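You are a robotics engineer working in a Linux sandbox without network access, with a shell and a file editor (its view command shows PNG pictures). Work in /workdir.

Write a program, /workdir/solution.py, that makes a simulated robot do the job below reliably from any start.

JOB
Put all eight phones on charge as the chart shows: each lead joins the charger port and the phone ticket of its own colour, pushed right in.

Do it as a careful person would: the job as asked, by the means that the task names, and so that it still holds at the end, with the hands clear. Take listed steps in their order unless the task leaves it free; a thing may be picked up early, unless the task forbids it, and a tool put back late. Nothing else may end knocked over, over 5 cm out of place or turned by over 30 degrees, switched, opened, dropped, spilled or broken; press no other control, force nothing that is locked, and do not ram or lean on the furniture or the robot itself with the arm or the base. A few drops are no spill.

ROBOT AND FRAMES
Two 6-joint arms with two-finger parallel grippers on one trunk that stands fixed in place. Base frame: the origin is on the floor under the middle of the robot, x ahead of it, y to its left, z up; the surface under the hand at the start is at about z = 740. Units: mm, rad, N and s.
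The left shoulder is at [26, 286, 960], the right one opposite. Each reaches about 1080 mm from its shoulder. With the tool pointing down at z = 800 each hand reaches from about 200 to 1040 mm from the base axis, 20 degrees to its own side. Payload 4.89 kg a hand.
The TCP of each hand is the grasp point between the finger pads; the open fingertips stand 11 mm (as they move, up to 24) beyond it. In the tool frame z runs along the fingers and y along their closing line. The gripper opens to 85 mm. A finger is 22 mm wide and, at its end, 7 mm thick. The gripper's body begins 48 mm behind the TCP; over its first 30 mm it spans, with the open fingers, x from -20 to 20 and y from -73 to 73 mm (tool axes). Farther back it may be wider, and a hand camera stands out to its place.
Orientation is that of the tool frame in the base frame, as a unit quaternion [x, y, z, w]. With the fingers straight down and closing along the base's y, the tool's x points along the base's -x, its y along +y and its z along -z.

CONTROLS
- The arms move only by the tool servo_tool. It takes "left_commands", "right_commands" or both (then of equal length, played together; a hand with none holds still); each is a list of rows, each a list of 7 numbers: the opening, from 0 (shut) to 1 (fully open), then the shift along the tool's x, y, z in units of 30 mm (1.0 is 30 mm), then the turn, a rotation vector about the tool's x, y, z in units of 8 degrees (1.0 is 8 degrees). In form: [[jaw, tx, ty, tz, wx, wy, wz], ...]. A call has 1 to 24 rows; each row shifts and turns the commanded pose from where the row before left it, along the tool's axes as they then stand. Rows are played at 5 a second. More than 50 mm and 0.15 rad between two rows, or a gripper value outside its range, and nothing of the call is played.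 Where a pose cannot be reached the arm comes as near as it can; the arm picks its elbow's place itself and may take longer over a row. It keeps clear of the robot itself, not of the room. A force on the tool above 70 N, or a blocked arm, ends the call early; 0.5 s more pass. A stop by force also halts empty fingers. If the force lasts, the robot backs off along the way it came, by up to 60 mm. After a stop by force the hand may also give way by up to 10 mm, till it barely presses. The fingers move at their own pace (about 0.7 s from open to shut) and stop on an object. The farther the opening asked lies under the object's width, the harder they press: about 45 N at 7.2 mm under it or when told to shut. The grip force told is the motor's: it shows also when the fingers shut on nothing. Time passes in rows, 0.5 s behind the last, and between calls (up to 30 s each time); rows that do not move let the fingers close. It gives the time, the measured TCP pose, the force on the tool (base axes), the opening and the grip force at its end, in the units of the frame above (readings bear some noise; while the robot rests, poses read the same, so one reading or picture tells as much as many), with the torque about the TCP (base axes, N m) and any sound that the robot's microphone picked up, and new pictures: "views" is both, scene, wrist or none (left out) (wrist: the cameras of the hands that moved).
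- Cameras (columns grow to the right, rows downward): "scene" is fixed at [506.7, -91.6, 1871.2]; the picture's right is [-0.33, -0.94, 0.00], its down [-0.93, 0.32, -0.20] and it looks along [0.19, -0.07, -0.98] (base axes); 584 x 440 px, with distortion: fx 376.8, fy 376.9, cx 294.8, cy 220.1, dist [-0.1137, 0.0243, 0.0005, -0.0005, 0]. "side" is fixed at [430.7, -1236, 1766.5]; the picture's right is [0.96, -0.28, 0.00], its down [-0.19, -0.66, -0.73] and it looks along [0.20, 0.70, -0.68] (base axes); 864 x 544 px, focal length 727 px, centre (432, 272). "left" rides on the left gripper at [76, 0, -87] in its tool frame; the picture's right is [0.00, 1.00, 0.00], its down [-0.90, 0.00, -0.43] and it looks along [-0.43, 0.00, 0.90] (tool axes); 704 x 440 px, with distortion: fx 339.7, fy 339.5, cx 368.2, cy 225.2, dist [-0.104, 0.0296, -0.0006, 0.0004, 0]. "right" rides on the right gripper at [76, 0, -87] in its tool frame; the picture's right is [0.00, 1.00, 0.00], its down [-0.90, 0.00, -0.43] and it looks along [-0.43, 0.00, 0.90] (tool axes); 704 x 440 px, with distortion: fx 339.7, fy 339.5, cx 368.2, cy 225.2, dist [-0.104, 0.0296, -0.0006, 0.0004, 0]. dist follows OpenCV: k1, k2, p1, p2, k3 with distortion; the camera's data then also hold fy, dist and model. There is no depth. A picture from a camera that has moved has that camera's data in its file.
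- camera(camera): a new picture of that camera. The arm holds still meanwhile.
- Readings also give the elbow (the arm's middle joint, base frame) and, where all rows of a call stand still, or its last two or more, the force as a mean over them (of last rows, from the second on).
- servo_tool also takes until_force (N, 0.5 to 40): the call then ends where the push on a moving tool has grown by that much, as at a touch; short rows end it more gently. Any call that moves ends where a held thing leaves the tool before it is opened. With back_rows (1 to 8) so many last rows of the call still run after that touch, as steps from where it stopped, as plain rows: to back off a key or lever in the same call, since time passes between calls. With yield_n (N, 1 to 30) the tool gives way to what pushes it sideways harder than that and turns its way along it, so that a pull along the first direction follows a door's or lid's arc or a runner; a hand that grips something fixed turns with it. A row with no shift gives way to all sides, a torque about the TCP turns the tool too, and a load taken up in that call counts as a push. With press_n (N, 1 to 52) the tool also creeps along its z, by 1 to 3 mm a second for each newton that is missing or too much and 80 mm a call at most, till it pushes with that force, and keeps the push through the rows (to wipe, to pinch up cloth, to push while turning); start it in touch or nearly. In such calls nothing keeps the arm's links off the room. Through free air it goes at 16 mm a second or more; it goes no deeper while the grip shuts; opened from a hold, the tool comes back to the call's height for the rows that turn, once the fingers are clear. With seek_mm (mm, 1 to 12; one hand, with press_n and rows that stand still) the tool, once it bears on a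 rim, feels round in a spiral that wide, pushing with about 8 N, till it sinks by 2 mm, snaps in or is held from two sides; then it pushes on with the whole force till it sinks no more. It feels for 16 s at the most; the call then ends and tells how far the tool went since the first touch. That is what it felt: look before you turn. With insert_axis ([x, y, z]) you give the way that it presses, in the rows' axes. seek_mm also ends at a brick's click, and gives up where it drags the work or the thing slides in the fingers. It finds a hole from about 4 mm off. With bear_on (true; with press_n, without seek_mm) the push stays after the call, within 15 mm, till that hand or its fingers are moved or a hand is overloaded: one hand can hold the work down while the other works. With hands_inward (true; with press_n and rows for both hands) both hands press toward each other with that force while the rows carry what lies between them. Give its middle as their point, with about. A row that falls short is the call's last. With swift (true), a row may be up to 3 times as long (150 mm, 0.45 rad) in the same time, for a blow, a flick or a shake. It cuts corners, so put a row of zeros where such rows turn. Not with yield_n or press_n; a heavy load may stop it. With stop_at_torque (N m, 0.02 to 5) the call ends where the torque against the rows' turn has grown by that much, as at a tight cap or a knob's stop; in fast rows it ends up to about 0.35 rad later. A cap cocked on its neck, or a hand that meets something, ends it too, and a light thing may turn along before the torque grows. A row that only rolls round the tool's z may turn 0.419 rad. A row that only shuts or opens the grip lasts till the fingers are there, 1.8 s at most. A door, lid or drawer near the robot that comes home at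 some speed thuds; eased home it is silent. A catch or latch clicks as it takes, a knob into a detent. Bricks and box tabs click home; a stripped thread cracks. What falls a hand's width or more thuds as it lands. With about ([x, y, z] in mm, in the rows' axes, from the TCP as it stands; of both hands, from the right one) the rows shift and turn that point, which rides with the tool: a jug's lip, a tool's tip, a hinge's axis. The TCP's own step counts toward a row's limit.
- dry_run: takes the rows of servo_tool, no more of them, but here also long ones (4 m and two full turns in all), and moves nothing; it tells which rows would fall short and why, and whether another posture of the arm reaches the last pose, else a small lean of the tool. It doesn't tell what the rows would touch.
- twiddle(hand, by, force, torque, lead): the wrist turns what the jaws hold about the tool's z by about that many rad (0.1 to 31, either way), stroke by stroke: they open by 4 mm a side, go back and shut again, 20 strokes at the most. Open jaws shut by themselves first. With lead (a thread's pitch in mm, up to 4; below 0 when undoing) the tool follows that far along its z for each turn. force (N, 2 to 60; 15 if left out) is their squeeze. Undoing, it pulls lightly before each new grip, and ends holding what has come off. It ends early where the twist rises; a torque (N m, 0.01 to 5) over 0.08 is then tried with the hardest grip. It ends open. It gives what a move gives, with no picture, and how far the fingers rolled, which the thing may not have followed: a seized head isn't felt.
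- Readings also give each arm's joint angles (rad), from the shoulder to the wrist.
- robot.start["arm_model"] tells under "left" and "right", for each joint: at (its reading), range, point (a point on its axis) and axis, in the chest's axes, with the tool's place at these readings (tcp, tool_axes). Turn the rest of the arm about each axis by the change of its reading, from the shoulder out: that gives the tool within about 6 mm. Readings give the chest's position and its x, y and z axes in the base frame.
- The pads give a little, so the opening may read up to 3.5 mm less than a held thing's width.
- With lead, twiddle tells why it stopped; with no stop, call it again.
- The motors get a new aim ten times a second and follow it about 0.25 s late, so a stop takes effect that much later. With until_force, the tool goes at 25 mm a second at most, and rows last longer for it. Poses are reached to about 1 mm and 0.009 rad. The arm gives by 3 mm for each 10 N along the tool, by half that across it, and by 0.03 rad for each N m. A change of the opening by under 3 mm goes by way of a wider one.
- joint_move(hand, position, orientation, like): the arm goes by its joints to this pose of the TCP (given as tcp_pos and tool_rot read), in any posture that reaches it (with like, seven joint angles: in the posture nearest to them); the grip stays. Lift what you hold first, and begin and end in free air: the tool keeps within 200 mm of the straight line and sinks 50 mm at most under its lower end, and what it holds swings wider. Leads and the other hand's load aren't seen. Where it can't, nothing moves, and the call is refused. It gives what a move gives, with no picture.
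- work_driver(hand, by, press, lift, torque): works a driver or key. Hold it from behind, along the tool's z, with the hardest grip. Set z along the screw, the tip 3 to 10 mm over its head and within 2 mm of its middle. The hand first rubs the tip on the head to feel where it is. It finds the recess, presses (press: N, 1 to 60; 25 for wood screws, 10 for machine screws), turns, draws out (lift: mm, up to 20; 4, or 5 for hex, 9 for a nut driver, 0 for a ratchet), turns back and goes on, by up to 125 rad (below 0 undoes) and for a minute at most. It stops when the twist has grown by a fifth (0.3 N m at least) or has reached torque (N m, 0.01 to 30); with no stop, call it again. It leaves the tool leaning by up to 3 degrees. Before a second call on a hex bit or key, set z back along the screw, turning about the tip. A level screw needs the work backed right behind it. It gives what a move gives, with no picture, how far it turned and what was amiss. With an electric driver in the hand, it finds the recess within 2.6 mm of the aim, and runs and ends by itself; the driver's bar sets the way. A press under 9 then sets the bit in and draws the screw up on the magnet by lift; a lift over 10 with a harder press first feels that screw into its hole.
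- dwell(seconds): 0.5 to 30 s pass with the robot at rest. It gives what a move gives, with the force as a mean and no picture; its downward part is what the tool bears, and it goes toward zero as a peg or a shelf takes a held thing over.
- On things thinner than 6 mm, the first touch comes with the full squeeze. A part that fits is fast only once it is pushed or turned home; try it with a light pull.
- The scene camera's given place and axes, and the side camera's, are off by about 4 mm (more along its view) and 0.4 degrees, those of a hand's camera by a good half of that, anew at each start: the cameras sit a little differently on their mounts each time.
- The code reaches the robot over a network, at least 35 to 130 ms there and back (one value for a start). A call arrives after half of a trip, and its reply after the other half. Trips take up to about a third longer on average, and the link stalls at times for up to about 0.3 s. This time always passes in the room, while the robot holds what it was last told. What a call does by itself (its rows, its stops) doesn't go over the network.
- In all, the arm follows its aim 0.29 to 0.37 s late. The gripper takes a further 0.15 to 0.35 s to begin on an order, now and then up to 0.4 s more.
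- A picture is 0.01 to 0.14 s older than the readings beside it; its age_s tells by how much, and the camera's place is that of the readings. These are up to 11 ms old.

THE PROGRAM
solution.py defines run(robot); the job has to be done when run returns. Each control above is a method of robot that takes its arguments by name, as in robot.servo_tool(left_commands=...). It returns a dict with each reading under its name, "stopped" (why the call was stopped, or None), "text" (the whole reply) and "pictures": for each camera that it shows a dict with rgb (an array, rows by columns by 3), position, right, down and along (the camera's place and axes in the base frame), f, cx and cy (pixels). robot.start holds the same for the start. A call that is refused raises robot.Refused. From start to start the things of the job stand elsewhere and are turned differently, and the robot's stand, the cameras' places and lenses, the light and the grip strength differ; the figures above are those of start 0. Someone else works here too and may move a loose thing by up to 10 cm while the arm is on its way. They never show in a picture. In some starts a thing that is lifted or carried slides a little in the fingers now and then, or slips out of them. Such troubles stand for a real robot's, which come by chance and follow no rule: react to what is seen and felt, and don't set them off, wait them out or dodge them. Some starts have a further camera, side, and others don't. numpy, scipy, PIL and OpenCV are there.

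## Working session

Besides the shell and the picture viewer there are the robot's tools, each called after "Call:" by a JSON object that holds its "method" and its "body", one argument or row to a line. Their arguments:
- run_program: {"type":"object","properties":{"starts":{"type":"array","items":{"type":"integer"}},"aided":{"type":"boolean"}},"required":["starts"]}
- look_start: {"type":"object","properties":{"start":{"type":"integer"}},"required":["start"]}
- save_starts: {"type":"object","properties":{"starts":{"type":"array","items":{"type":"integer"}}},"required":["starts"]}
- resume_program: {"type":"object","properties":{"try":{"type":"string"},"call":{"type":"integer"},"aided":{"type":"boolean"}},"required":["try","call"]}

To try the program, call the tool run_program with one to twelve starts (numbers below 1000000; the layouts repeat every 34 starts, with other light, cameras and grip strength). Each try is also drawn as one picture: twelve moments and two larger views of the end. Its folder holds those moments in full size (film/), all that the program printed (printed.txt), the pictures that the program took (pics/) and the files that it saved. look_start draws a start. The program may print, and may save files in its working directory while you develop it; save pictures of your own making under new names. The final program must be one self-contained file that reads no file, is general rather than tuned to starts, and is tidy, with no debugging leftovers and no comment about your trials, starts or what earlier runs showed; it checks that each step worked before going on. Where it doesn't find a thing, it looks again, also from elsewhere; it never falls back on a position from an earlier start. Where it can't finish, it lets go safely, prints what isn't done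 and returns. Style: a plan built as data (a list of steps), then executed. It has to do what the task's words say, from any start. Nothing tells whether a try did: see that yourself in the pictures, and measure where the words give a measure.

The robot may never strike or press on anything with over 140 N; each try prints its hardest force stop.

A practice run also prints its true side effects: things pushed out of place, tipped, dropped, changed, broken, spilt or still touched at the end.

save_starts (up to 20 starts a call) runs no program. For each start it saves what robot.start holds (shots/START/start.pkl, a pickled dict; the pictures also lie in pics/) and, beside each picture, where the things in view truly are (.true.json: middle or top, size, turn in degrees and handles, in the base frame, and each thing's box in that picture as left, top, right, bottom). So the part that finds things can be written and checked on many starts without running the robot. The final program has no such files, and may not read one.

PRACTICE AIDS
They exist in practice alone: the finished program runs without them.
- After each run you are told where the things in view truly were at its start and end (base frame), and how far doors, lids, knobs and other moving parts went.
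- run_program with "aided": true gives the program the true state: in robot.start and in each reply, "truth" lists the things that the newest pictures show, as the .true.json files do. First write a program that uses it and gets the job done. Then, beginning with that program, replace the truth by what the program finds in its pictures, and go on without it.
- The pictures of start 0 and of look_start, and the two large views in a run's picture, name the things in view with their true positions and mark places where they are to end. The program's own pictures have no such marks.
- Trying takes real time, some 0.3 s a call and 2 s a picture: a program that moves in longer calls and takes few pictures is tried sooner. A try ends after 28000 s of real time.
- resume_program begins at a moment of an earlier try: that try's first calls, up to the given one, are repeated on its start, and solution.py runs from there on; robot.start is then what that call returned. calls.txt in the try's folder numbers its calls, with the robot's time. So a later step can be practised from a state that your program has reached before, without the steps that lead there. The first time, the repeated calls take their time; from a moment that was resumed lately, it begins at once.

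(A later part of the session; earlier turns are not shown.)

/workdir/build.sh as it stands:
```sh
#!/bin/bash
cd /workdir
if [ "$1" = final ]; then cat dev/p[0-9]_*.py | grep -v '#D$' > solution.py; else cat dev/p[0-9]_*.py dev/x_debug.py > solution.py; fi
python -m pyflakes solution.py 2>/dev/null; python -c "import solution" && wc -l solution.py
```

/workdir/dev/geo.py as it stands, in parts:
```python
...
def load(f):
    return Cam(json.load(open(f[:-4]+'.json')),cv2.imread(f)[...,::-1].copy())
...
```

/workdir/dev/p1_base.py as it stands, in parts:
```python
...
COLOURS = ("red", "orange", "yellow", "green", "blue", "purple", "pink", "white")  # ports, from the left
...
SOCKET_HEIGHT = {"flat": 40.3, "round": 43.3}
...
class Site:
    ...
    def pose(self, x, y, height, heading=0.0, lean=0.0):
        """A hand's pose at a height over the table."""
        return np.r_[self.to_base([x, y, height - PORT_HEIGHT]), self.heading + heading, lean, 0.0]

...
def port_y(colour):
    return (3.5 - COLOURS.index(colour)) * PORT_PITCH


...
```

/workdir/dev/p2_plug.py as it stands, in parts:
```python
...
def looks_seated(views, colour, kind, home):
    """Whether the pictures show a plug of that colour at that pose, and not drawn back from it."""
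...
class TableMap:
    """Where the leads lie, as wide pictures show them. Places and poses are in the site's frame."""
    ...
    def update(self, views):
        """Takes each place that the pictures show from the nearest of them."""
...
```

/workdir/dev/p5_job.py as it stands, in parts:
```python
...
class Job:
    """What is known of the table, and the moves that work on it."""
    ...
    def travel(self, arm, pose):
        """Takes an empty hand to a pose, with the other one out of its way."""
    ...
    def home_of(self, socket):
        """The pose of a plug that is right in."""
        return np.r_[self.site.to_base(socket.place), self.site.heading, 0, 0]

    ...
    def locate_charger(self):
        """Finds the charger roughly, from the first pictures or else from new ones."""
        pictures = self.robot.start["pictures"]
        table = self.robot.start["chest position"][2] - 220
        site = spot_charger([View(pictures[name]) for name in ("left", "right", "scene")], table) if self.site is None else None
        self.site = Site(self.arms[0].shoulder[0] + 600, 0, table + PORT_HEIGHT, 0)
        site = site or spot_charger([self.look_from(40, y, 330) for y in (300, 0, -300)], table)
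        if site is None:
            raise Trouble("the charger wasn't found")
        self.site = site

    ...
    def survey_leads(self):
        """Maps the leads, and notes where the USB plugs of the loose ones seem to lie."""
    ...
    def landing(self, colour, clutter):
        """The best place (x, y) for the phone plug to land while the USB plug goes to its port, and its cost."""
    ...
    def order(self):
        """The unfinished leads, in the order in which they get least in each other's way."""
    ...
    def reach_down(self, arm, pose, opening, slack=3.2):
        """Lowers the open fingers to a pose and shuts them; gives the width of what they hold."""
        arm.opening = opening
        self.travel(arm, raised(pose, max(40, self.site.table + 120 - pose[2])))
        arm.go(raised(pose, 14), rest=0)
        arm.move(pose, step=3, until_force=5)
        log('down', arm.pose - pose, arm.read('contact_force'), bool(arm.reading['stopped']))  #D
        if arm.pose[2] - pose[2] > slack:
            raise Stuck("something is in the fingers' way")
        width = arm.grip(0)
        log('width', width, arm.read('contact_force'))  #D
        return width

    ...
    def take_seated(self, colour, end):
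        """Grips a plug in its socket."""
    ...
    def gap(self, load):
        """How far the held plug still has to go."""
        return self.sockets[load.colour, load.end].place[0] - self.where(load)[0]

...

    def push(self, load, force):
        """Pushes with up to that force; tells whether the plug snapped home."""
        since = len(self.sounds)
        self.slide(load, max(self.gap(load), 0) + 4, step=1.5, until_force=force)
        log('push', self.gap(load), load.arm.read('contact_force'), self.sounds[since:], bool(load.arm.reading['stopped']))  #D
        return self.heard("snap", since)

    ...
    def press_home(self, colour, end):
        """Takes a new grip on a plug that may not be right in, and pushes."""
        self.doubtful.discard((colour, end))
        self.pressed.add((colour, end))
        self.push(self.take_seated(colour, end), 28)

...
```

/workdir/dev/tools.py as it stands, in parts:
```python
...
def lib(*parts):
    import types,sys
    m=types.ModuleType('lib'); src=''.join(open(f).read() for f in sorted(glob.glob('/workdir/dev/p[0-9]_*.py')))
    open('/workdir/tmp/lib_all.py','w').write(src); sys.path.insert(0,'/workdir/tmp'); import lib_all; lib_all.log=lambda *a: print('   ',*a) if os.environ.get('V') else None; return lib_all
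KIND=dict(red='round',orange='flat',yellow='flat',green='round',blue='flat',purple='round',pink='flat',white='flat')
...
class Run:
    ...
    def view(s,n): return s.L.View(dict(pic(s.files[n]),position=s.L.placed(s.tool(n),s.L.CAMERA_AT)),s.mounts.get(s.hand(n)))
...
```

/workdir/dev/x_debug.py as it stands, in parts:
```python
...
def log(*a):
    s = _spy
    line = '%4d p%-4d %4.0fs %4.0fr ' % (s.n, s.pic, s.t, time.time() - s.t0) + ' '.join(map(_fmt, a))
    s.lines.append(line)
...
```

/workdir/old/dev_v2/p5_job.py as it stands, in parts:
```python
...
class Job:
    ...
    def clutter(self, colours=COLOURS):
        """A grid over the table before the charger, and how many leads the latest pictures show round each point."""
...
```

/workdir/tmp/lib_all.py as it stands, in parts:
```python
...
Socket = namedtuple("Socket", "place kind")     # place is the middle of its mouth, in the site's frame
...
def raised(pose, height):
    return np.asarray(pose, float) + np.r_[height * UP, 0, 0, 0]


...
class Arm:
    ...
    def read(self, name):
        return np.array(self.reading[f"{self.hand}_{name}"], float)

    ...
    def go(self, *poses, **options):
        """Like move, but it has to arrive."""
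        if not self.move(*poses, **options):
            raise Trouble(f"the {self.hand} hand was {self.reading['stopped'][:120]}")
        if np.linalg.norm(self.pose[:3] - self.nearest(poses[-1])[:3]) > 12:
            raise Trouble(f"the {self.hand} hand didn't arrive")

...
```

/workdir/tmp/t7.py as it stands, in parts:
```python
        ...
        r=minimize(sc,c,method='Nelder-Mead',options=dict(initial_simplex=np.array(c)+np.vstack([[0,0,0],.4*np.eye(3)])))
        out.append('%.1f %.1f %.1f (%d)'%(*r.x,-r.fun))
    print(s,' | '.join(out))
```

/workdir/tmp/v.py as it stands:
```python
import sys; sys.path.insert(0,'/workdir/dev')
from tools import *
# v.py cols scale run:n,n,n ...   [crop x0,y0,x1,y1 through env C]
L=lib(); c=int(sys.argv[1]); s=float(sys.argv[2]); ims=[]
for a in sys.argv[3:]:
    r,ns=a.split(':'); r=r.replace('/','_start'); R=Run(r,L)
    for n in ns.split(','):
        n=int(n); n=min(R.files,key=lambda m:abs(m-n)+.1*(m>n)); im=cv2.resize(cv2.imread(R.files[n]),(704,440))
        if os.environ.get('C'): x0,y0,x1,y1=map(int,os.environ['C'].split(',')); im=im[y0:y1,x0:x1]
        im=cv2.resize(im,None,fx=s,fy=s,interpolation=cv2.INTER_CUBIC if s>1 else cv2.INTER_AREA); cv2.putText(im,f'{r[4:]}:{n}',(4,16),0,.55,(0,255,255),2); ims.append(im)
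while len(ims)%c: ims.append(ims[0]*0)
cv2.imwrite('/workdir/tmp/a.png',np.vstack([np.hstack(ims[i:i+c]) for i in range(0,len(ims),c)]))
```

```bash
cd /workdir && python - <<'E'
p='/workdir/dev/p5_job.py'; s=open(p).read()
s=s.replace("self.arms[0].shoulder[0] + 600","self.arms[0].shoulder[0] + 680")
s=s.replace("""        self.travel(arm, raised(pose, max(40, self.site.table + 120 - pose[2])))
        arm.go(raised(pose, 14), rest=0)
""","""        self.travel(arm, raised(pose, 14))
""")
s=s.replace('''    def push(self, load, force):''','''    def push(self, load, force, beyond=5.0):''').replace("max(self.gap(load), 0) + 4, step","self.gap(load) + beyond, step").replace("self.push(self.take_seated(colour, end), 28)","self.push(self.take_seated(colour, end), 26, beyond=11.0)")
open(p,'w').write(s)
E
./build.sh; cat > tmp/e8.py <<'E'
import sys,time; sys.path.insert(0,'/workdir/dev')
from tools import *
L=lib(); globals().update(vars(L))
class Rb: pass
for a in sys.argv[1:]:
    R=Run(a.replace('/','_start'),L); ns=sorted(R.files)[8:12]; views=[R.view(n) for n in ns]
    rb=Rb(); rb.start=pickle.load(open(f'shots/{a.split("/")[1]}/start.pkl','rb'))
    J=Job(rb); J.site=R.site; J.map=TableMap(R.site)
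    PY=dict(orange=269,red=194,yellow=119,blue=31,green=-44,pink=-119,purple=-194,white=-269)
    for c in COLOURS:
        J.sockets[c,'charger']=Socket(np.array([0.,port_y(c),0]),'usb'); J.sockets[c,'phone']=Socket(np.array([80.,PY[c],SOCKET_HEIGHT[KIND[c]]]),KIND[c])
    it=iter(views+views[:2]); J.look_from=lambda *p: next(it); J.loc=lambda p:np.zeros(6)
    t=time.time(); J.survey_leads(); t1=time.time(); o=J.order(); print(a,o,'%.1f %.1f'%(t1-t,time.time()-t1))
    for i,c in enumerate(o):
        s,cost=J.landing(c,J.map.clutter(o[i+1:])); print('   ',c,(s-[0,port_y(c)]).round(),round(cost),end=';')
    print()
    ends=sorted(R.files)[-2:]; vs=[R.view(n) for n in ends]
    if a=='011/8':
        os.environ['V']='1'
        for (c,e),so in J.sockets.items(): looks_seated(vs,c,so.kind,J.home_of(so))
        del os.environ['V']
E
python tmp/e8.py 011/0 011/2 011/8 011/27 011/29
```

```text
1537 solution.py
011/0 ['red', 'orange', 'yellow', 'white', 'purple', 'pink', 'green', 'blue'] 45.3 1.1
    red [-239.  -42.] 6;    orange [-243.    0.] 12;    yellow [-220.  103.] 0;    white [-243.    0.] 11;    purple [-220. -103.] 2;    pink [-220.  103.] 0;    green [-220. -103.] 0;    blue [-220. -103.] 0;
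011/2 ['pink', 'white', 'yellow', 'purple', 'green', 'orange', 'red', 'blue'] 52.0 1.0
    pink [-228.   83.] 3;    white [-220.  103.] 1;    yellow [-156.  186.] 13;    purple [-220. -103.] 0;    green [-220. -103.] 0;    orange [-220. -103.] 6;    red [-220. -103.] 0;    blue [-220. -103.] 0;
011/8 ['pink', 'white', 'purple', 'red', 'orange', 'yellow', 'green', 'blue'] 47.8 1.0
    pink [-243.    0.] 10;    white [-235.   63.] 6;    purple [-220. -103.] 0;    red [-220. -103.] 6;    orange [-220. -103.] 0;    yellow [-220. -103.] 6;    green [-220. -103.] 0;    blue [-220. -103.] 0;
    inspect red usb -0.03696009901425035 0.55 0.9999234676361084
    inspect red round 0.16722160960152233 0.0033112836203404833 0.0
    inspect orange usb -0.14441616989729417 0.7423312883435583 1.0
    inspect orange flat -0.7044768667154141 0.7540983606557377 0.9964568614959717
    inspect yellow usb 0.4268816002086314 0.6718642119389431 1.0
    inspect yellow flat -0.8275079649841415 0.6666666666666666 1.0
    inspect green usb -0.609640841297758 0.512987012987013 0.8451707363128662
    inspect green round -0.752042599906146 0.8081229162997887 1.0
    inspect blue usb -0.06355597518274171 0.7741935483870968 1.0
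    inspect blue flat 0.4016369525255444 1.0 1.0
    inspect purple usb -0.47235677254020914 0.6834659817852552 0.999559760093689
    inspect purple round -1.137864641236534 0.4326923076923077 0.8015046119689941
    inspect pink usb -0.3980944109580482 0.5517701693107745 1.0
    inspect pink flat -0.21295828379552925 0.7421875 0.9993369579315186
    inspect white usb 1.6275801743868825 0.6871726857444455 0.7864612340927124
    inspect white flat -0.5039393600706138 0.7231072456605973 0.8265928626060486
011/27 ['white', 'red', 'pink', 'yellow', 'orange', 'purple', 'green', 'blue'] 52.6 1.1
    white [-239.   42.] 6;    red [-242.   88.] 63;    pink [-220. -103.] 0;    yellow [-228.  -83.] 27;    orange [-186. -156.] 6;    purple [-220. -103.] 0;    green [-220. -103.] 0;    blue [-220. -103.] 6;
011/29 ['red', 'pink', 'white', 'purple', 'yellow', 'orange', 'green', 'blue'] 61.8 1.2
    red [-207.  -96.] 29;    pink [-242.  -21.] 20;    white [-242.   21.] 10;    purple [-220. -103.] 1;    yellow [-239.  -42.] 16;    orange [-220. -103.] 0;    green [-220. -103.] 0;    blue [-220. -103.] 0;
```

```bash
cd /workdir && ./build.sh && grep -c "def fly_to_port" solution.py
```

```text
1537 solution.py
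1
```

Call:
{"method": "run_program", "body": {
  "starts": [0,1,2,3,16,21,27,29]
}}

```text
start 0: the program ran to its end; ended at 1439 s after 773 calls; force stops 0; side effects: none; picture: runs/015_start0/film.png
truly, at the start (base frame, mm): orange lead middle [769.0, -44.0, 779.0]; orange usb plug middle [799.0, 29.0, 744.0], turned -23.0 degrees; orange phone plug middle [832.0, 15.0, 743.0], turned -23.0 degrees; red lead middle [598.0, 37.0, 742.0]; red usb plug middle [598.0, 138.0, 744.0], turned -11.0 degrees; red phone plug middle [634.0, 134.0, 744.0], turned -11.0 degrees; yellow lead middle [710.0, -320.0, 742.0]; yellow usb plug middle [697.0, -420.0, 744.0], turned -176.0 degrees; yellow phone plug middle [733.0, -417.0, 743.0], turned -175.0 degrees; blue lead middle [709.0, 116.0, 742.0]; blue usb plug middle [677.0, 212.0, 744.0], turned 8.0 degrees; blue phone plug middle [712.0, 217.0, 743.0], turned 8.0 degrees; green lead middle [742.0, -607.0, 742.0]; green usb plug middle [775.0, -703.0, 744.0], turned -151.0 degrees; green phone plug middle [807.0, -688.0, 744.0], turned -151.0 degrees; pink lead middle [619.0, -240.0, 742.0]
truly, at the end (base frame, mm): orange lead middle [737.0, -24.0, 810.0]; orange usb plug middle [769.0, -117.0, 770.0], turned -90.0 degrees; orange phone plug middle [849.0, 39.0, 811.0], turned -90.0 degrees; red lead middle [747.0, -95.0, 773.0]; red usb plug middle [768.0, -72.0, 770.0], turned -91.0 degrees; red phone plug middle [851.0, -37.0, 813.0], turned -89.0 degrees; yellow lead middle [725.0, -108.0, 773.0]; yellow usb plug middle [768.0, -162.0, 770.0], turned -90.0 degrees; yellow phone plug middle [849.0, -111.0, 810.0], turned -90.0 degrees; blue lead middle [745.0, -189.0, 769.0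]; blue usb plug middle [769.0, -253.0, 770.0], turned -90.0 degrees; blue phone plug middle [849.0, -199.0, 810.0], turned -90.0 degrees; green lead middle [748.0, -278.0, 776.0]; green usb plug middle [768.0, -208.0, 770.0], turned -90.0 degrees; green phone plug middle [851.0, -274.0, 814.0], turned -90.0 degrees; pink lead middle [741.0, -311.0, 769.0]
plug_in orange charger: there is no room to grip the plug
plug_in orange charger: there is no room to grip the plug
plug_in orange charger: there is no room to grip the plug
plug_in orange phone: the plug stands askew
plug_in orange phone: the plug wasn't found
plug_in orange phone: the plug stands askew
plug_in yellow charger: the fingers shut to 13.7 mm
free_lead yellow: something is in the fingers' way
plug_in orange phone: the plug stands askew
press_home purple charger: the plug has left its socket
press_home purple phone: the plug has left its socket
plug_in purple phone: the plug didn't click
press_home purple phone: the plug has left its socket
plug_in purple phone: the plug didn't click
All eight phones are on charge.
troubles 14 real 3088 cpu 400

start 1: the program ran to its end; ended at 640 s after 340 calls; force stops 0; side effects: none; picture: runs/015_start1/film.png
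truly, at the start (base frame, mm): orange lead middle [814.0, -11.0, 743.0]; orange usb plug middle [814.0, 62.0, 744.0], turned 33.0 degrees; orange phone plug middle [845.0, 82.0, 743.0], turned 33.0 degrees; red lead middle [757.0, 145.0, 742.0]; red usb plug middle [715.0, 237.0, 744.0], turned 14.0 degrees; red phone plug middle [750.0, 249.0, 744.0], turned 14.0 degrees; yellow lead middle [781.0, -318.0, 742.0]; yellow usb plug middle [728.0, -403.0, 744.0], turned 157.0 degrees; yellow phone plug middle [761.0, -417.0, 743.0], turned 157.0 degrees; blue lead middle [669.0, 128.0, 742.0]; blue usb plug middle [599.0, 201.0, 744.0], turned 34.0 degrees; blue phone plug middle [629.0, 221.0, 743.0], turned 34.0 degrees; green lead middle [865.0, -489.0, 742.0]; green usb plug middle [843.0, -589.0, 744.0], turned 178.0 degrees; green phone plug middle [879.0, -592.0, 744.0], turned 178.0 degrees; pink lead middle [670.0, -276.0, 742.0]
truly, at the end (base frame, mm): orange lead middle [793.0, 35.0, 772.0]; orange usb plug middle [818.0, -68.0, 770.0], turned -90.0 degrees; orange phone plug middle [899.0, 89.0, 811.0], turned -90.0 degrees; red lead middle [803.0, -44.0, 768.0]; red usb plug middle [819.0, -23.0, 770.0], turned -90.0 degrees; red phone plug middle [901.0, 13.0, 813.0], turned -90.0 degrees; yellow lead middle [777.0, -57.0, 769.0]; yellow usb plug middle [819.0, -113.0, 770.0], turned -90.0 degrees; yellow phone plug middle [899.0, -61.0, 810.0], turned -90.0 degrees; blue lead middle [791.0, -137.0, 781.0]; blue usb plug middle [818.0, -202.0, 770.0], turned -90.0 degrees; blue phone plug middle [899.0, -149.0, 810.0], turned -90.0 degrees; green lead middle [791.0, -226.0, 781.0]; green usb plug middle [819.0, -157.0, 770.0], turned -90.0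 degrees; green phone plug middle [901.0, -224.0, 813.0], turned -90.0 degrees; pink lead middle [797.0, -262.0, 766.0]
All eight phones are on charge.
troubles 0 real 1309 cpu 119

start 2: the program ran to its end; ended at 1847 s after 913 calls; force stops 0; side effects: cb phone yellow tipped; cb phone yellow on the floor; cb yellow lead a on the floor; cb yellow lead b on the floor; picture: runs/015_start2/film.png
truly, at the start (base frame, mm): orange lead middle [763.0, -213.0, 742.0]; orange usb plug middle [736.0, -116.0, 744.0], turned 5.0 degrees; orange phone plug middle [772.0, -113.0, 743.0], turned 5.0 degrees; red lead middle [766.0, -10.0, 743.0]; red usb plug middle [754.0, 90.0, 745.0], turned -4.0 degrees; red phone plug middle [791.0, 92.0, 744.0], turned -4.0 degrees; yellow lead middle [717.0, -315.0, 742.0]; yellow usb plug middle [712.0, -417.0, 744.0], turned -172.0 degrees; yellow phone plug middle [747.0, -411.0, 743.0], turned -172.0 degrees; blue lead middle [759.0, 110.0, 742.0]; blue usb plug middle [735.0, 209.0, 744.0], turned 4.0 degrees; blue phone plug middle [771.0, 211.0, 743.0], turned 4.0 degrees; green lead middle [816.0, -487.0, 742.0]; green usb plug middle [830.0, -573.0, 744.0], turned 174.0 degrees; green phone plug middle [865.0, -579.0, 744.0], turned 174.0 degrees; pink lead middle [646.0, -426.0, 742.0]
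truly, at the end (base frame, mm): orange lead middle [781.0, -75.0, 773.0]; orange usb plug middle [816.0, -169.0, 771.0], turned -83.0 degrees; orange phone plug middle [899.0, -11.0, 810.0], turned -90.0 degrees; red lead middle [803.0, -144.0, 769.0]; red usb plug middle [818.0, -122.0, 771.0], turned -90.0 degrees; red phone plug middle [901.0, -86.0, 814.0], turned -90.0 degrees; yellow lead middle [477.0, -43.0, 10.0]; yellow usb plug middle [361.0, -142.0, 4.0], turned -40.0 degrees; yellow phone plug middle [524.0, 82.0, 6.0], turned 130.0 degrees; blue lead middle [796.0, -238.0, 771.0]; blue usb plug middle [818.0, -303.0, 770.0], turned -90.0 degrees; blue phone plug middle [899.0, -250.0, 810.0], turned -90.0 degrees; green lead middle [816.0, -487.0, 742.0]; green usb plug middle [830.0, -573.0, 744.0], turned 174.0 degrees; green phone plug middle [865.0, -579.0, 744.0], turned 174.0 degrees; pink lead middle [797.0, -360.0, 766.0]
plug_in green charger: there is no room to grip the plug
free_lead green: something is in the fingers' way
plug_in orange charger: the right hand was stopped in row 8 (right hand): the held thing left the tool; the commanded pose is now the measured one
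press_home yellow charger: the plug has left its socket
press_home yellow phone: the plug has left its socket
plug_in red charger: other leads crowd the plug
plug_in green charger: there is no room to grip the plug
plug_in blue charger: the plug has to go to the other arm
plug_in blue phone: something is in the fingers' way
plug_in blue phone: the plug stands askew
plug_in blue phone: the fingers shut to 13.7 mm
plug_in yellow charger: the plug stands askew
free_lead green: something is in the fingers' way
plug_in yellow charger: the plug wasn't found
plug_in green charger: there is no room to grip the plug
free_lead yellow: the cable can't be pinched
free_lead green: the fingers missed the cable
plug_in yellow charger: the plug wasn't found
plug_in green charger: there is no room to grip the plug
free_lead yellow: the cable can't be pinched
free_lead green: something is in the fingers' way
plug_in yellow charger: the plug wasn't found
Not plugged in: yellow at the charger, yellow at the phone, green at the charger, green at the phone
troubles 22 real 3347 cpu 660

start 3: the program ran to its end; ended at 1625 s after 733 calls; force stops 0; side effects: none; picture: runs/015_start3/film.png
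truly, at the start (base frame, mm): orange lead middle [758.0, -71.0, 756.0]; orange usb plug middle [723.0, 7.0, 744.0], turned 39.0 degrees; orange phone plug middle [751.0, 29.0, 743.0], turned 39.0 degrees; red lead middle [685.0, 215.0, 742.0]; red usb plug middle [728.0, 306.0, 744.0], turned -36.0 degrees; red phone plug middle [759.0, 287.0, 744.0], turned -36.0 degrees; yellow lead middle [746.0, -323.0, 742.0]; yellow usb plug middle [701.0, -405.0, 744.0], turned 146.0 degrees; yellow phone plug middle [731.0, -425.0, 743.0], turned 146.0 degrees; blue lead middle [550.0, 149.0, 742.0]; blue usb plug middle [520.0, 245.0, 744.0], turned 7.0 degrees; blue phone plug middle [555.0, 249.0, 743.0], turned 7.0 degrees; green lead middle [768.0, -469.0, 743.0]; green usb plug middle [794.0, -529.0, 744.0], turned 171.0 degrees; green phone plug middle [830.0, -537.0, 744.0], turned 171.0 degrees; pink lead middle [628.0, -177.0, 742.0]
truly, at the end (base frame, mm): orange lead middle [635.0, -226.0, 749.0]; orange usb plug middle [616.0, -328.0, 750.0], turned 178.0 degrees; orange phone plug middle [524.0, -231.0, 745.0], turned 152.0 degrees; red lead middle [745.0, 39.0, 778.0]; red usb plug middle [768.0, -22.0, 769.0], turned -90.0 degrees; red phone plug middle [851.0, 14.0, 813.0], turned 91.0 degrees; yellow lead middle [723.0, -69.0, 770.0]; yellow usb plug middle [769.0, -112.0, 770.0], turned -90.0 degrees; yellow phone plug middle [849.0, -62.0, 811.0], turned -90.0 degrees; blue lead middle [743.0, -139.0, 775.0]; blue usb plug middle [768.0, -202.0, 770.0], turned -90.0 degrees; blue phone plug middle [849.0, -149.0, 810.0], turned -90.0 degrees; green lead middle [742.0, -219.0, 772.0]; green usb plug middle [768.0, -158.0, 770.0], turned -90.0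 degrees; green phone plug middle [850.0, -224.0, 814.0], turned -91.0 degrees; pink lead middle [746.0, -261.0, 766.0]
plug_in orange charger: the plug didn't go in
plug_in orange charger: the plug wasn't found
plug_in orange charger: the plug wasn't found
plug_in orange charger: the plug wasn't found
plug_in orange charger: the plug wasn't found
plug_in orange charger: the plug wasn't found
free_lead orange: the cable can't be pinched
plug_in orange charger: the plug wasn't found
Not plugged in: orange at the charger, orange at the phone
troubles 8 real 2942 cpu 518

start 16: the program ran to its end; ended at 1818 s after 852 calls; force stops 0; side effects: none; picture: runs/015_start16/film.png
truly, at the start (base frame, mm): orange lead middle [792.0, -54.0, 742.0]; orange usb plug middle [770.0, 45.0, 744.0], turned 2.0 degrees; orange phone plug middle [806.0, 46.0, 743.0], turned 2.0 degrees; red lead middle [717.0, 74.0, 742.0]; red usb plug middle [717.0, 177.0, 744.0], turned -28.0 degrees; red phone plug middle [750.0, 162.0, 744.0], turned -28.0 degrees; yellow lead middle [775.0, -286.0, 742.0]; yellow usb plug middle [732.0, -377.0, 744.0], turned 165.0 degrees; yellow phone plug middle [766.0, -386.0, 743.0], turned 165.0 degrees; blue lead middle [654.0, 113.0, 742.0]; blue usb plug middle [582.0, 184.0, 744.0], turned 35.0 degrees; blue phone plug middle [612.0, 205.0, 743.0], turned 35.0 degrees; green lead middle [682.0, -536.0, 742.0]; green usb plug middle [705.0, -637.0, 744.0], turned -142.0 degrees; green phone plug middle [735.0, -617.0, 744.0], turned -142.0 degrees; pink lead middle [642.0, -266.0, 742.0]
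truly, at the end (base frame, mm): orange lead middle [784.0, 30.0, 782.0]; orange usb plug middle [818.0, -68.0, 770.0], turned -90.0 degrees; orange phone plug middle [899.0, 89.0, 810.0], turned -90.0 degrees; red lead middle [810.0, -54.0, 785.0]; red usb plug middle [818.0, -23.0, 771.0], turned -90.0 degrees; red phone plug middle [901.0, 13.0, 813.0], turned -90.0 degrees; yellow lead middle [776.0, -58.0, 770.0]; yellow usb plug middle [818.0, -113.0, 770.0], turned -90.0 degrees; yellow phone plug middle [899.0, -61.0, 811.0], turned -90.0 degrees; blue lead middle [789.0, -138.0, 783.0]; blue usb plug middle [818.0, -203.0, 770.0], turned -90.0 degrees; blue phone plug middle [899.0, -149.0, 811.0], turned -90.0 degrees; green lead middle [808.0, -145.0, 786.0]; green usb plug middle [818.0, -157.0, 770.0], turned -90.0 degrees; green phone plug middle [901.0, -224.0, 814.0], turned -90.0 degrees; pink lead middle [797.0, -264.0, 767.0]
plug_in white phone: the plug wasn't found
plug_in white phone: the plug wasn't found
plug_in white phone: the plug wasn't found
plug_in white phone: the plug stands askew
plug_in white phone: the plug wasn't found
plug_in red phone: the plug didn't click
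press_home red phone: the plug has left its socket
plug_in red phone: there is no room to grip the plug
plug_in white phone: the plug wasn't found
plug_in white phone: the plug wasn't found
plug_in white phone: the plug wasn't found
Not plugged in: white at the phone
troubles 11 real 3248 cpu 564

start 21: the program ran to its end; ended at 1907 s after 900 calls; force stops 2, the hardest at 96 N; side effects: cb phone white tipped; picture: runs/015_start21/film.png
truly, at the start (base frame, mm): orange lead middle [658.0, -91.0, 743.0]; orange usb plug middle [695.0, 4.0, 745.0], turned -30.0 degrees; orange phone plug middle [728.0, -19.0, 743.0], turned -30.0 degrees; red lead middle [736.0, 219.0, 742.0]; red usb plug middle [744.0, 321.0, 744.0], turned -15.0 degrees; red phone plug middle [780.0, 314.0, 744.0], turned -15.0 degrees; yellow lead middle [807.0, -276.0, 742.0]; yellow usb plug middle [788.0, -369.0, 744.0], turned 165.0 degrees; yellow phone plug middle [823.0, -378.0, 743.0], turned 165.0 degrees; blue lead middle [590.0, 124.0, 742.0]; blue usb plug middle [618.0, 221.0, 744.0], turned -27.0 degrees; blue phone plug middle [650.0, 204.0, 743.0], turned -27.0 degrees; green lead middle [754.0, -345.0, 743.0]; green usb plug middle [769.0, -420.0, 744.0], turned 164.0 degrees; green phone plug middle [802.0, -433.0, 744.0], turned 164.0 degrees; pink lead middle [653.0, -102.0, 744.0]
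truly, at the end (base frame, mm): orange lead middle [787.0, 81.0, 775.0]; orange usb plug middle [818.0, -17.0, 770.0], turned -90.0 degrees; orange phone plug middle [899.0, 138.0, 810.0], turned -90.0 degrees; red lead middle [795.0, 89.0, 777.0]; red usb plug middle [819.0, 27.0, 770.0], turned -90.0 degrees; red phone plug middle [901.0, 64.0, 814.0], turned 125.0 degrees; yellow lead middle [784.0, -288.0, 772.0]; yellow usb plug middle [700.0, -344.0, 753.0], turned -63.0 degrees; yellow phone plug middle [790.0, -220.0, 750.0], turned 122.0 degrees; blue lead middle [797.0, -89.0, 769.0]; blue usb plug middle [818.0, -153.0, 770.0], turned -90.0 degrees; blue phone plug middle [898.0, -100.0, 810.0], turned -90.0 degrees; green lead middle [798.0, -175.0, 769.0]; green usb plug middle [818.0, -108.0, 770.0], turned -90.0 degrees; green phone plug middle [901.0, -174.0, 813.0], turned -90.0 degrees; pink lead middle [788.0, -207.0, 770.0]
plug_in green charger: the right hand was stopped in row 9 (right hand): the held thing left the tool; the commanded pose is now the measured one
press_home white charger: the plug has left its socket
press_home white phone: the plug has left its socket
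plug_in yellow charger: the plug wasn't found
plug_in yellow charger: other leads crowd the plug
plug_in yellow charger: the plug stands askew
plug_in white phone: the right hand was stopped in row 4 (right hand): the force on the tool passed its limit at 96 N (the readings are from after the stop); th
plug_in white phone: the fingers shut to 13.6 mm
plug_in white phone: the plug didn't click
press_home white phone: the plug has left its socket
plug_in yellow phone: the fingers shut on nothing
plug_in yellow phone: the plug stands askew
plug_in yellow phone: the fingers shut on nothing
plug_in yellow phone: the plug stands askew
plug_in white phone: the plug stands askew
plug_in white phone: the plug didn't click
press_home white phone: the plug has left its socket
press_home yellow charger: the plug has left its socket
press_home yellow phone: the plug has left its socket
Not plugged in: yellow at the charger, yellow at the phone, white at the phone
troubles 19 real 3587 cpu 559

start 27: the program ran to its end; ended at 1158 s after 542 calls; force stops 0; side effects: none; picture: runs/015_start27/film.png
truly, at the start (base frame, mm): orange lead middle [770.0, -90.0, 742.0]; orange usb plug middle [720.0, -2.0, 744.0], turned 20.0 degrees; orange phone plug middle [754.0, 10.0, 743.0], turned 20.0 degrees; red lead middle [783.0, 284.0, 742.0]; red usb plug middle [799.0, 384.0, 744.0], turned -19.0 degrees; red phone plug middle [834.0, 374.0, 744.0], turned -19.0 degrees; yellow lead middle [705.0, -76.0, 742.0]; yellow usb plug middle [718.0, -160.0, 744.0], turned -177.0 degrees; yellow phone plug middle [754.0, -158.0, 743.0], turned -177.0 degrees; blue lead middle [639.0, 227.0, 742.0]; blue usb plug middle [580.0, 310.0, 744.0], turned 25.0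 degrees; blue phone plug middle [613.0, 325.0, 743.0], turned 25.0 degrees; green lead middle [818.0, -277.0, 742.0]; green usb plug middle [849.0, -362.0, 744.0], turned -169.0 degrees; green phone plug middle [885.0, -358.0, 744.0], turned -169.0 degrees; pink lead middle [641.0, -68.0, 742.0]
truly, at the end (base frame, mm): orange lead middle [787.0, 129.0, 781.0]; orange usb plug middle [819.0, 33.0, 770.0], turned -90.0 degrees; orange phone plug middle [899.0, 189.0, 811.0], turned -90.0 degrees; red lead middle [794.0, 137.0, 787.0]; red usb plug middle [818.0, 77.0, 770.0], turned -90.0 degrees; red phone plug middle [901.0, 114.0, 814.0], turned -90.0 degrees; yellow lead middle [790.0, -20.0, 780.0]; yellow usb plug middle [819.0, -13.0, 770.0], turned -90.0 degrees; yellow phone plug middle [898.0, 38.0, 810.0], turned -90.0 degrees; blue lead middle [778.0, -51.0, 801.0]; blue usb plug middle [818.0, -103.0, 769.0], turned -90.0 degrees; blue phone plug middle [899.0, -50.0, 811.0], turned -90.0 degrees; green lead middle [818.0, -277.0, 742.0]; green usb plug middle [849.0, -362.0, 744.0], turned -169.0 degrees; green phone plug middle [885.0, -358.0, 744.0], turned -169.0 degrees; pink lead middle [795.0, -238.0, 774.0]
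plug_in white charger: the plug wasn't found
free_lead white: the cable can't be pinched
plug_in green charger: there is no room to grip the plug
plug_in green charger: there is no room to grip the plug
free_lead green: something is in the fingers' way
plug_in green charger: there is no room to grip the plug
free_lead green: the cable can't be pinched
plug_in green charger: there is no room to grip the plug
free_lead green: the cable can't be pinched
plug_in green charger: there is no room to grip the plug
Not plugged in: green at the charger, green at the phone
troubles 10 real 2217 cpu 396

start 29: the program ran to its end; ended at 731 s after 378 calls; force stops 0; side effects: none; picture: runs/015_start29/film.png
truly, at the start (base frame, mm): orange lead middle [667.0, -161.0, 742.0]; orange usb plug middle [695.0, -65.0, 744.0], turned -26.0 degrees; orange phone plug middle [728.0, -79.0, 743.0], turned -27.0 degrees; red lead middle [746.0, 142.0, 742.0]; red usb plug middle [705.0, 235.0, 744.0], turned 13.0 degrees; red phone plug middle [739.0, 246.0, 744.0], turned 13.0 degrees; yellow lead middle [794.0, -296.0, 742.0]; yellow usb plug middle [808.0, -396.0, 744.0], turned -162.0 degrees; yellow phone plug middle [843.0, -385.0, 743.0], turned -162.0 degrees; blue lead middle [649.0, 91.0, 742.0]; blue usb plug middle [636.0, 190.0, 744.0], turned -16.0 degrees; blue phone plug middle [671.0, 180.0, 743.0], turned -16.0 degrees; green lead middle [797.0, -474.0, 742.0]; green usb plug middle [789.0, -574.0, 744.0], turned -177.0 degrees; green phone plug middle [825.0, -574.0, 744.0], turned -177.0 degrees; pink lead middle [590.0, -154.0, 744.0]
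truly, at the end (base frame, mm): orange lead middle [787.0, 79.0, 780.0]; orange usb plug middle [819.0, -17.0, 770.0], turned -90.0 degrees; orange phone plug middle [899.0, 139.0, 810.0], turned -90.0 degrees; red lead middle [798.0, 10.0, 768.0]; red usb plug middle [819.0, 27.0, 770.0], turned -90.0 degrees; red phone plug middle [901.0, 64.0, 814.0], turned -90.0 degrees; yellow lead middle [778.0, -5.0, 770.0]; yellow usb plug middle [819.0, -63.0, 770.0], turned -90.0 degrees; yellow phone plug middle [899.0, -11.0, 811.0], turned -90.0 degrees; blue lead middle [779.0, -120.0, 804.0]; blue usb plug middle [818.0, -152.0, 770.0], turned -90.0 degrees; blue phone plug middle [899.0, -99.0, 811.0], turned -90.0 degrees; green lead middle [799.0, -176.0, 770.0]; green usb plug middle [819.0, -107.0, 770.0], turned -90.0 degrees; green phone plug middle [901.0, -174.0, 814.0], turned -90.0 degrees; pink lead middle [795.0, -211.0, 766.0]
plug_in yellow phone: the plug stands askew
All eight phones are on charge.
troubles 1 real 1524 cpu 161
```

```bash
cd /workdir && cat > tmp/tr.py <<'E'
import sys,re
# prints the steps that had trouble, briefly;  A=1: all steps;  R=from,to: call range
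import os
lo,hi=map(int,os.environ.get('R','0,99999').split(','))
for d in sys.argv[1:]:
    d=d if '/' in d and 'runs' in d else 'runs/'+d.replace('/','_start')
    L=open(d+'/log.txt').read().split('\n'); blocks=[[]]
    for l in L:
        if ' == ' in l: blocks.append([])
        blocks[-1].append(l)
    print('#####',d); ok=[]
    for b in blocks:
        if not b or not b[0].strip() or not lo<=int(b[0].split()[0])<=hi: continue
        if os.environ.get('A') or any(k in l for l in b for k in('TROUBLE','HEARD','Traceback')):
            if ok: print('ok:',' '.join(ok)); ok=[]
            push=[]
            for l in b:
                l=re.sub(r' +\d+s +\d+r','',l); w=l.split()
                if len(w)<3: continue
                if w[2] in('ready','down','survey','costs','FAILED','phone','site','inspect') and not os.environ.get('X'): continue
                if w[2]=='push': push.append(w[3]+('S' if 'snap' in l else '')); continue
                if push: print('      push',' '.join(push)); push=[]
                l=re.sub(r'(\d)\.\d(?=[ \]])',r'\1',l).replace('-0 ','0 ').replace('-0]','0]')
                if w[2]=='hold': l=re.sub(r'hold .*seen','hold',l)
                if w[2]=='width': l=l[:l.index('[')]
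                print(re.sub(r'^ *\d+ ','',l)[:int(os.environ.get('W',130))])
            if push: print('      push',' '.join(push))
        elif ' == ' in b[0]:
            w=b[0].split(); ok.append(w[1]+':'+'-'.join([w[5][:4]]*(w[5]!='plug_in')+[x[:3] for x in w[6:]]))
    if ok: print('ok:',' '.join(ok))
E
python tmp/tr.py 015/0 015/29
```

```text
##### runs/015_start0
ok: p0:loca p0:meas p18:surv
p30 == plug_in orange charger
p34 sight right [27 265 4 65 0 0] 0.95 -> [26 265 4 67 0 0] 0.92
p34 TROUBLE there is no room to grip the plug
ok: p34:surv p46:whi-cha p62:whi-pho p79:red-cha p98:red-pho
p115 == plug_in orange charger
p122 sight right [27 264 4 65 0 0] 0.95 -> [4 246 4 77 -11 0] 0.78
p122 TROUBLE there is no room to grip the plug
ok: p122:surv p134:pur-cha p150:pur-pho p167:pin-cha p187:pin-pho p204:gre-cha p223:gre-pho p240:blu-cha p259:blu-pho
p276 == plug_in orange charger
p283 sight right [4 245 4 82 0 0] 0.91 -> [4 246 4 77 -14 -5] 0.80
p283 TROUBLE there is no room to grip the plug
ok: p283:surv p295:free-ora p301:ora-cha
p329 == plug_in orange phone
p339 sight left [-203 -5 3 -146 0 0] 0.69 -> [-203 -6 9 -141 10 57] 0.56
p339 TROUBLE the plug stands askew
ok: p339:surv
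p352 == land_again orange
p352 width 16.00 
p352 HEARD pop
p360 landing [-243 112] 10.96 side -1.00 aside 0.00
p363 hold [1 0 -2] [0 2 0] 0.72
      push -0.51S
p366 == plug_in orange phone
p376 sight left [-242 95 3 -175 0 0] 0.62 -> [-243 92 10 -169 12 56] 0.47
p380 sight left [0 114 3 0 0 0] 0.47 -> None 0.00
p385 TROUBLE the plug wasn't found
ok: p385:insp p397:surv p409:pres-red-pho
p409 == land_again orange
p409 width 15.80 
p409 HEARD pop
p423 landing [-171 -59] 12.99 side -1.00 aside 0.00
p426 hold [0 0 0] [0 -1 0] 0.82
      push 0.35 -0.10S
p429 == plug_in orange phone
p440 sight left [-147 -28 3 -116 0 0] 0.61 -> [-151 -28 6 -121 1 -70] 0.74
p440 TROUBLE the plug stands askew
ok: p440:insp p453:surv
p465 == plug_in yellow charger
p469 sight right [-78 -194 4 -86 0 0] 0.72 -> [-77 -196 4 -85 0 0] 0.71
p469 grip [-79 -179 24 -85 0 0] 24.50 73.61
p469 width 13.70 
p469 TROUBLE the fingers shut to 13 mm
ok: p469:surv
p486 == free_lead yellow
p492 pinch right [-45 -179 24 -168 0 0] 22.01 cost 177.89 70.43 110
p492 TROUBLE something is in the fingers' way
ok: p492:surv
p508 == plug_in yellow charger
p512 sight right [-76 -194 4 -84 0 0] 0.75 -> [-76 -196 4 -84 0 0] 0.71
p512 grip [-76 -176 24 -84 0 0] 23.50 46.79
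p512 width 15.60 
p512 HEARD pop
p518 landing [-171 239] 8.57 side 1.00 aside 0.00
p521 hold [0 0 0] [0 -1 0] 0.70
      push 2.01 0.14S
ok: p524:yel-pho
p542 == land_again orange
p542 width 16.00 
p542 HEARD pop
p553 landing [-220 215] 20.96 side -1.00 aside -9.00
p556 hold [0 0 0] [0 2 0] 0.64
      push -1.81S
p559 == plug_in orange phone
p570 sight left [-239 174 3 166 0 0] 0.62 -> [-240 174 5 168 0 61] 0.55
p570 TROUBLE the plug stands askew
ok: p570:insp
p584 == press_home purple charger
p584 width 0.00 
p584 TROUBLE the plug has left its socket
p584 == press_home purple phone
p584 width 0.20 
p584 TROUBLE the plug has left its socket
ok: p584:surv p606:pur-cha
p622 == plug_in purple phone
p631 sight right [-140 -249 4 82 0 -1] 0.79 -> [-140 -248 5 80 -7 -18] 0.67
p631 grip [-143 -265 25 80 0 0] 19.00 0.17
p631 width 8.50 
p636 hold [1 0 0] [0 1 0] 0.54
      push -1.18 -1.24
p639 TROUBLE the plug didn't click
ok: p639:pres-pur-pho
p639 == land_again orange
p639 width 16.00 
p639 HEARD pop
p657 landing [-156 298] 36.96 side -1.00 aside 0.00
p660 hold [0 0 -1] [0 2 0] 0.84
      push -1.51S
ok: p663:ora-pho p681:insp p696:pres-gre-pho
p696 == press_home purple phone
p696 width 0.00 
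p696 TROUBLE the plug has left its socket
p696 == plug_in purple phone
p713 sight right [109 -168 4 14 0 0] 0.63 -> [69 -210 4 9 0 0] 0.25
p717 sight right [107 -197 4 -1 0 0] 0.61 -> [71 -191 61 1 1 -21] 0.32
p723 sight right [47 -208 4 170 0 1] 0.68 -> [72 -194 73 0 4 -18] 0.46
p727 sight right [82 -210 4 3 0 0] 0.66 -> [73 -193 74 0 0 -2] 0.83
p727 grip [54 -193 91 0 0 0] 19.00 8.09
p727 width 9.10 
p732 hold [1 0 0] [0 -1 0] 0.69
      push -0.33 -0.45
p735 TROUBLE the plug didn't click
ok: p735:insp p751:pres-pur-pho p751:insp p771:park
##### runs/015_start29
ok: p0:loca p0:meas p18:surv p31:red-cha p47:red-pho p64:pin-cha p84:pin-pho p101:ora-cha p120:ora-pho p138:yel-cha
p158 == plug_in yellow phone
p167 sight right [-236 -12 3 -124 0 0] 0.57 -> [-238 -11 6 -128 2 -68] 0.64
p167 TROUBLE the plug stands askew
ok: p167:surv
p180 == land_again yellow
p180 width 16.10 
p180 HEARD pop
p188 landing [-156 -118] 36.14 side 1.00 aside 0.00
p191 hold [1 0 -1] [0 -3 0] 0.90
      push 0.28S
ok: p194:yel-pho p213:gre-cha p232:gre-pho p249:whi-cha p268:whi-pho p285:blu-cha p304:blu-pho p321:pur-cha p340:pur-pho p357:insp p376:park
```

```bash
cd /workdir && python tmp/v.py 4 0.66 015/0:9999 015/1:9999 015/2:9999 015/3:9999 015/16:9999 015/21:9999 015/27:9999 015/29:9999
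```

```text
(no output)
```

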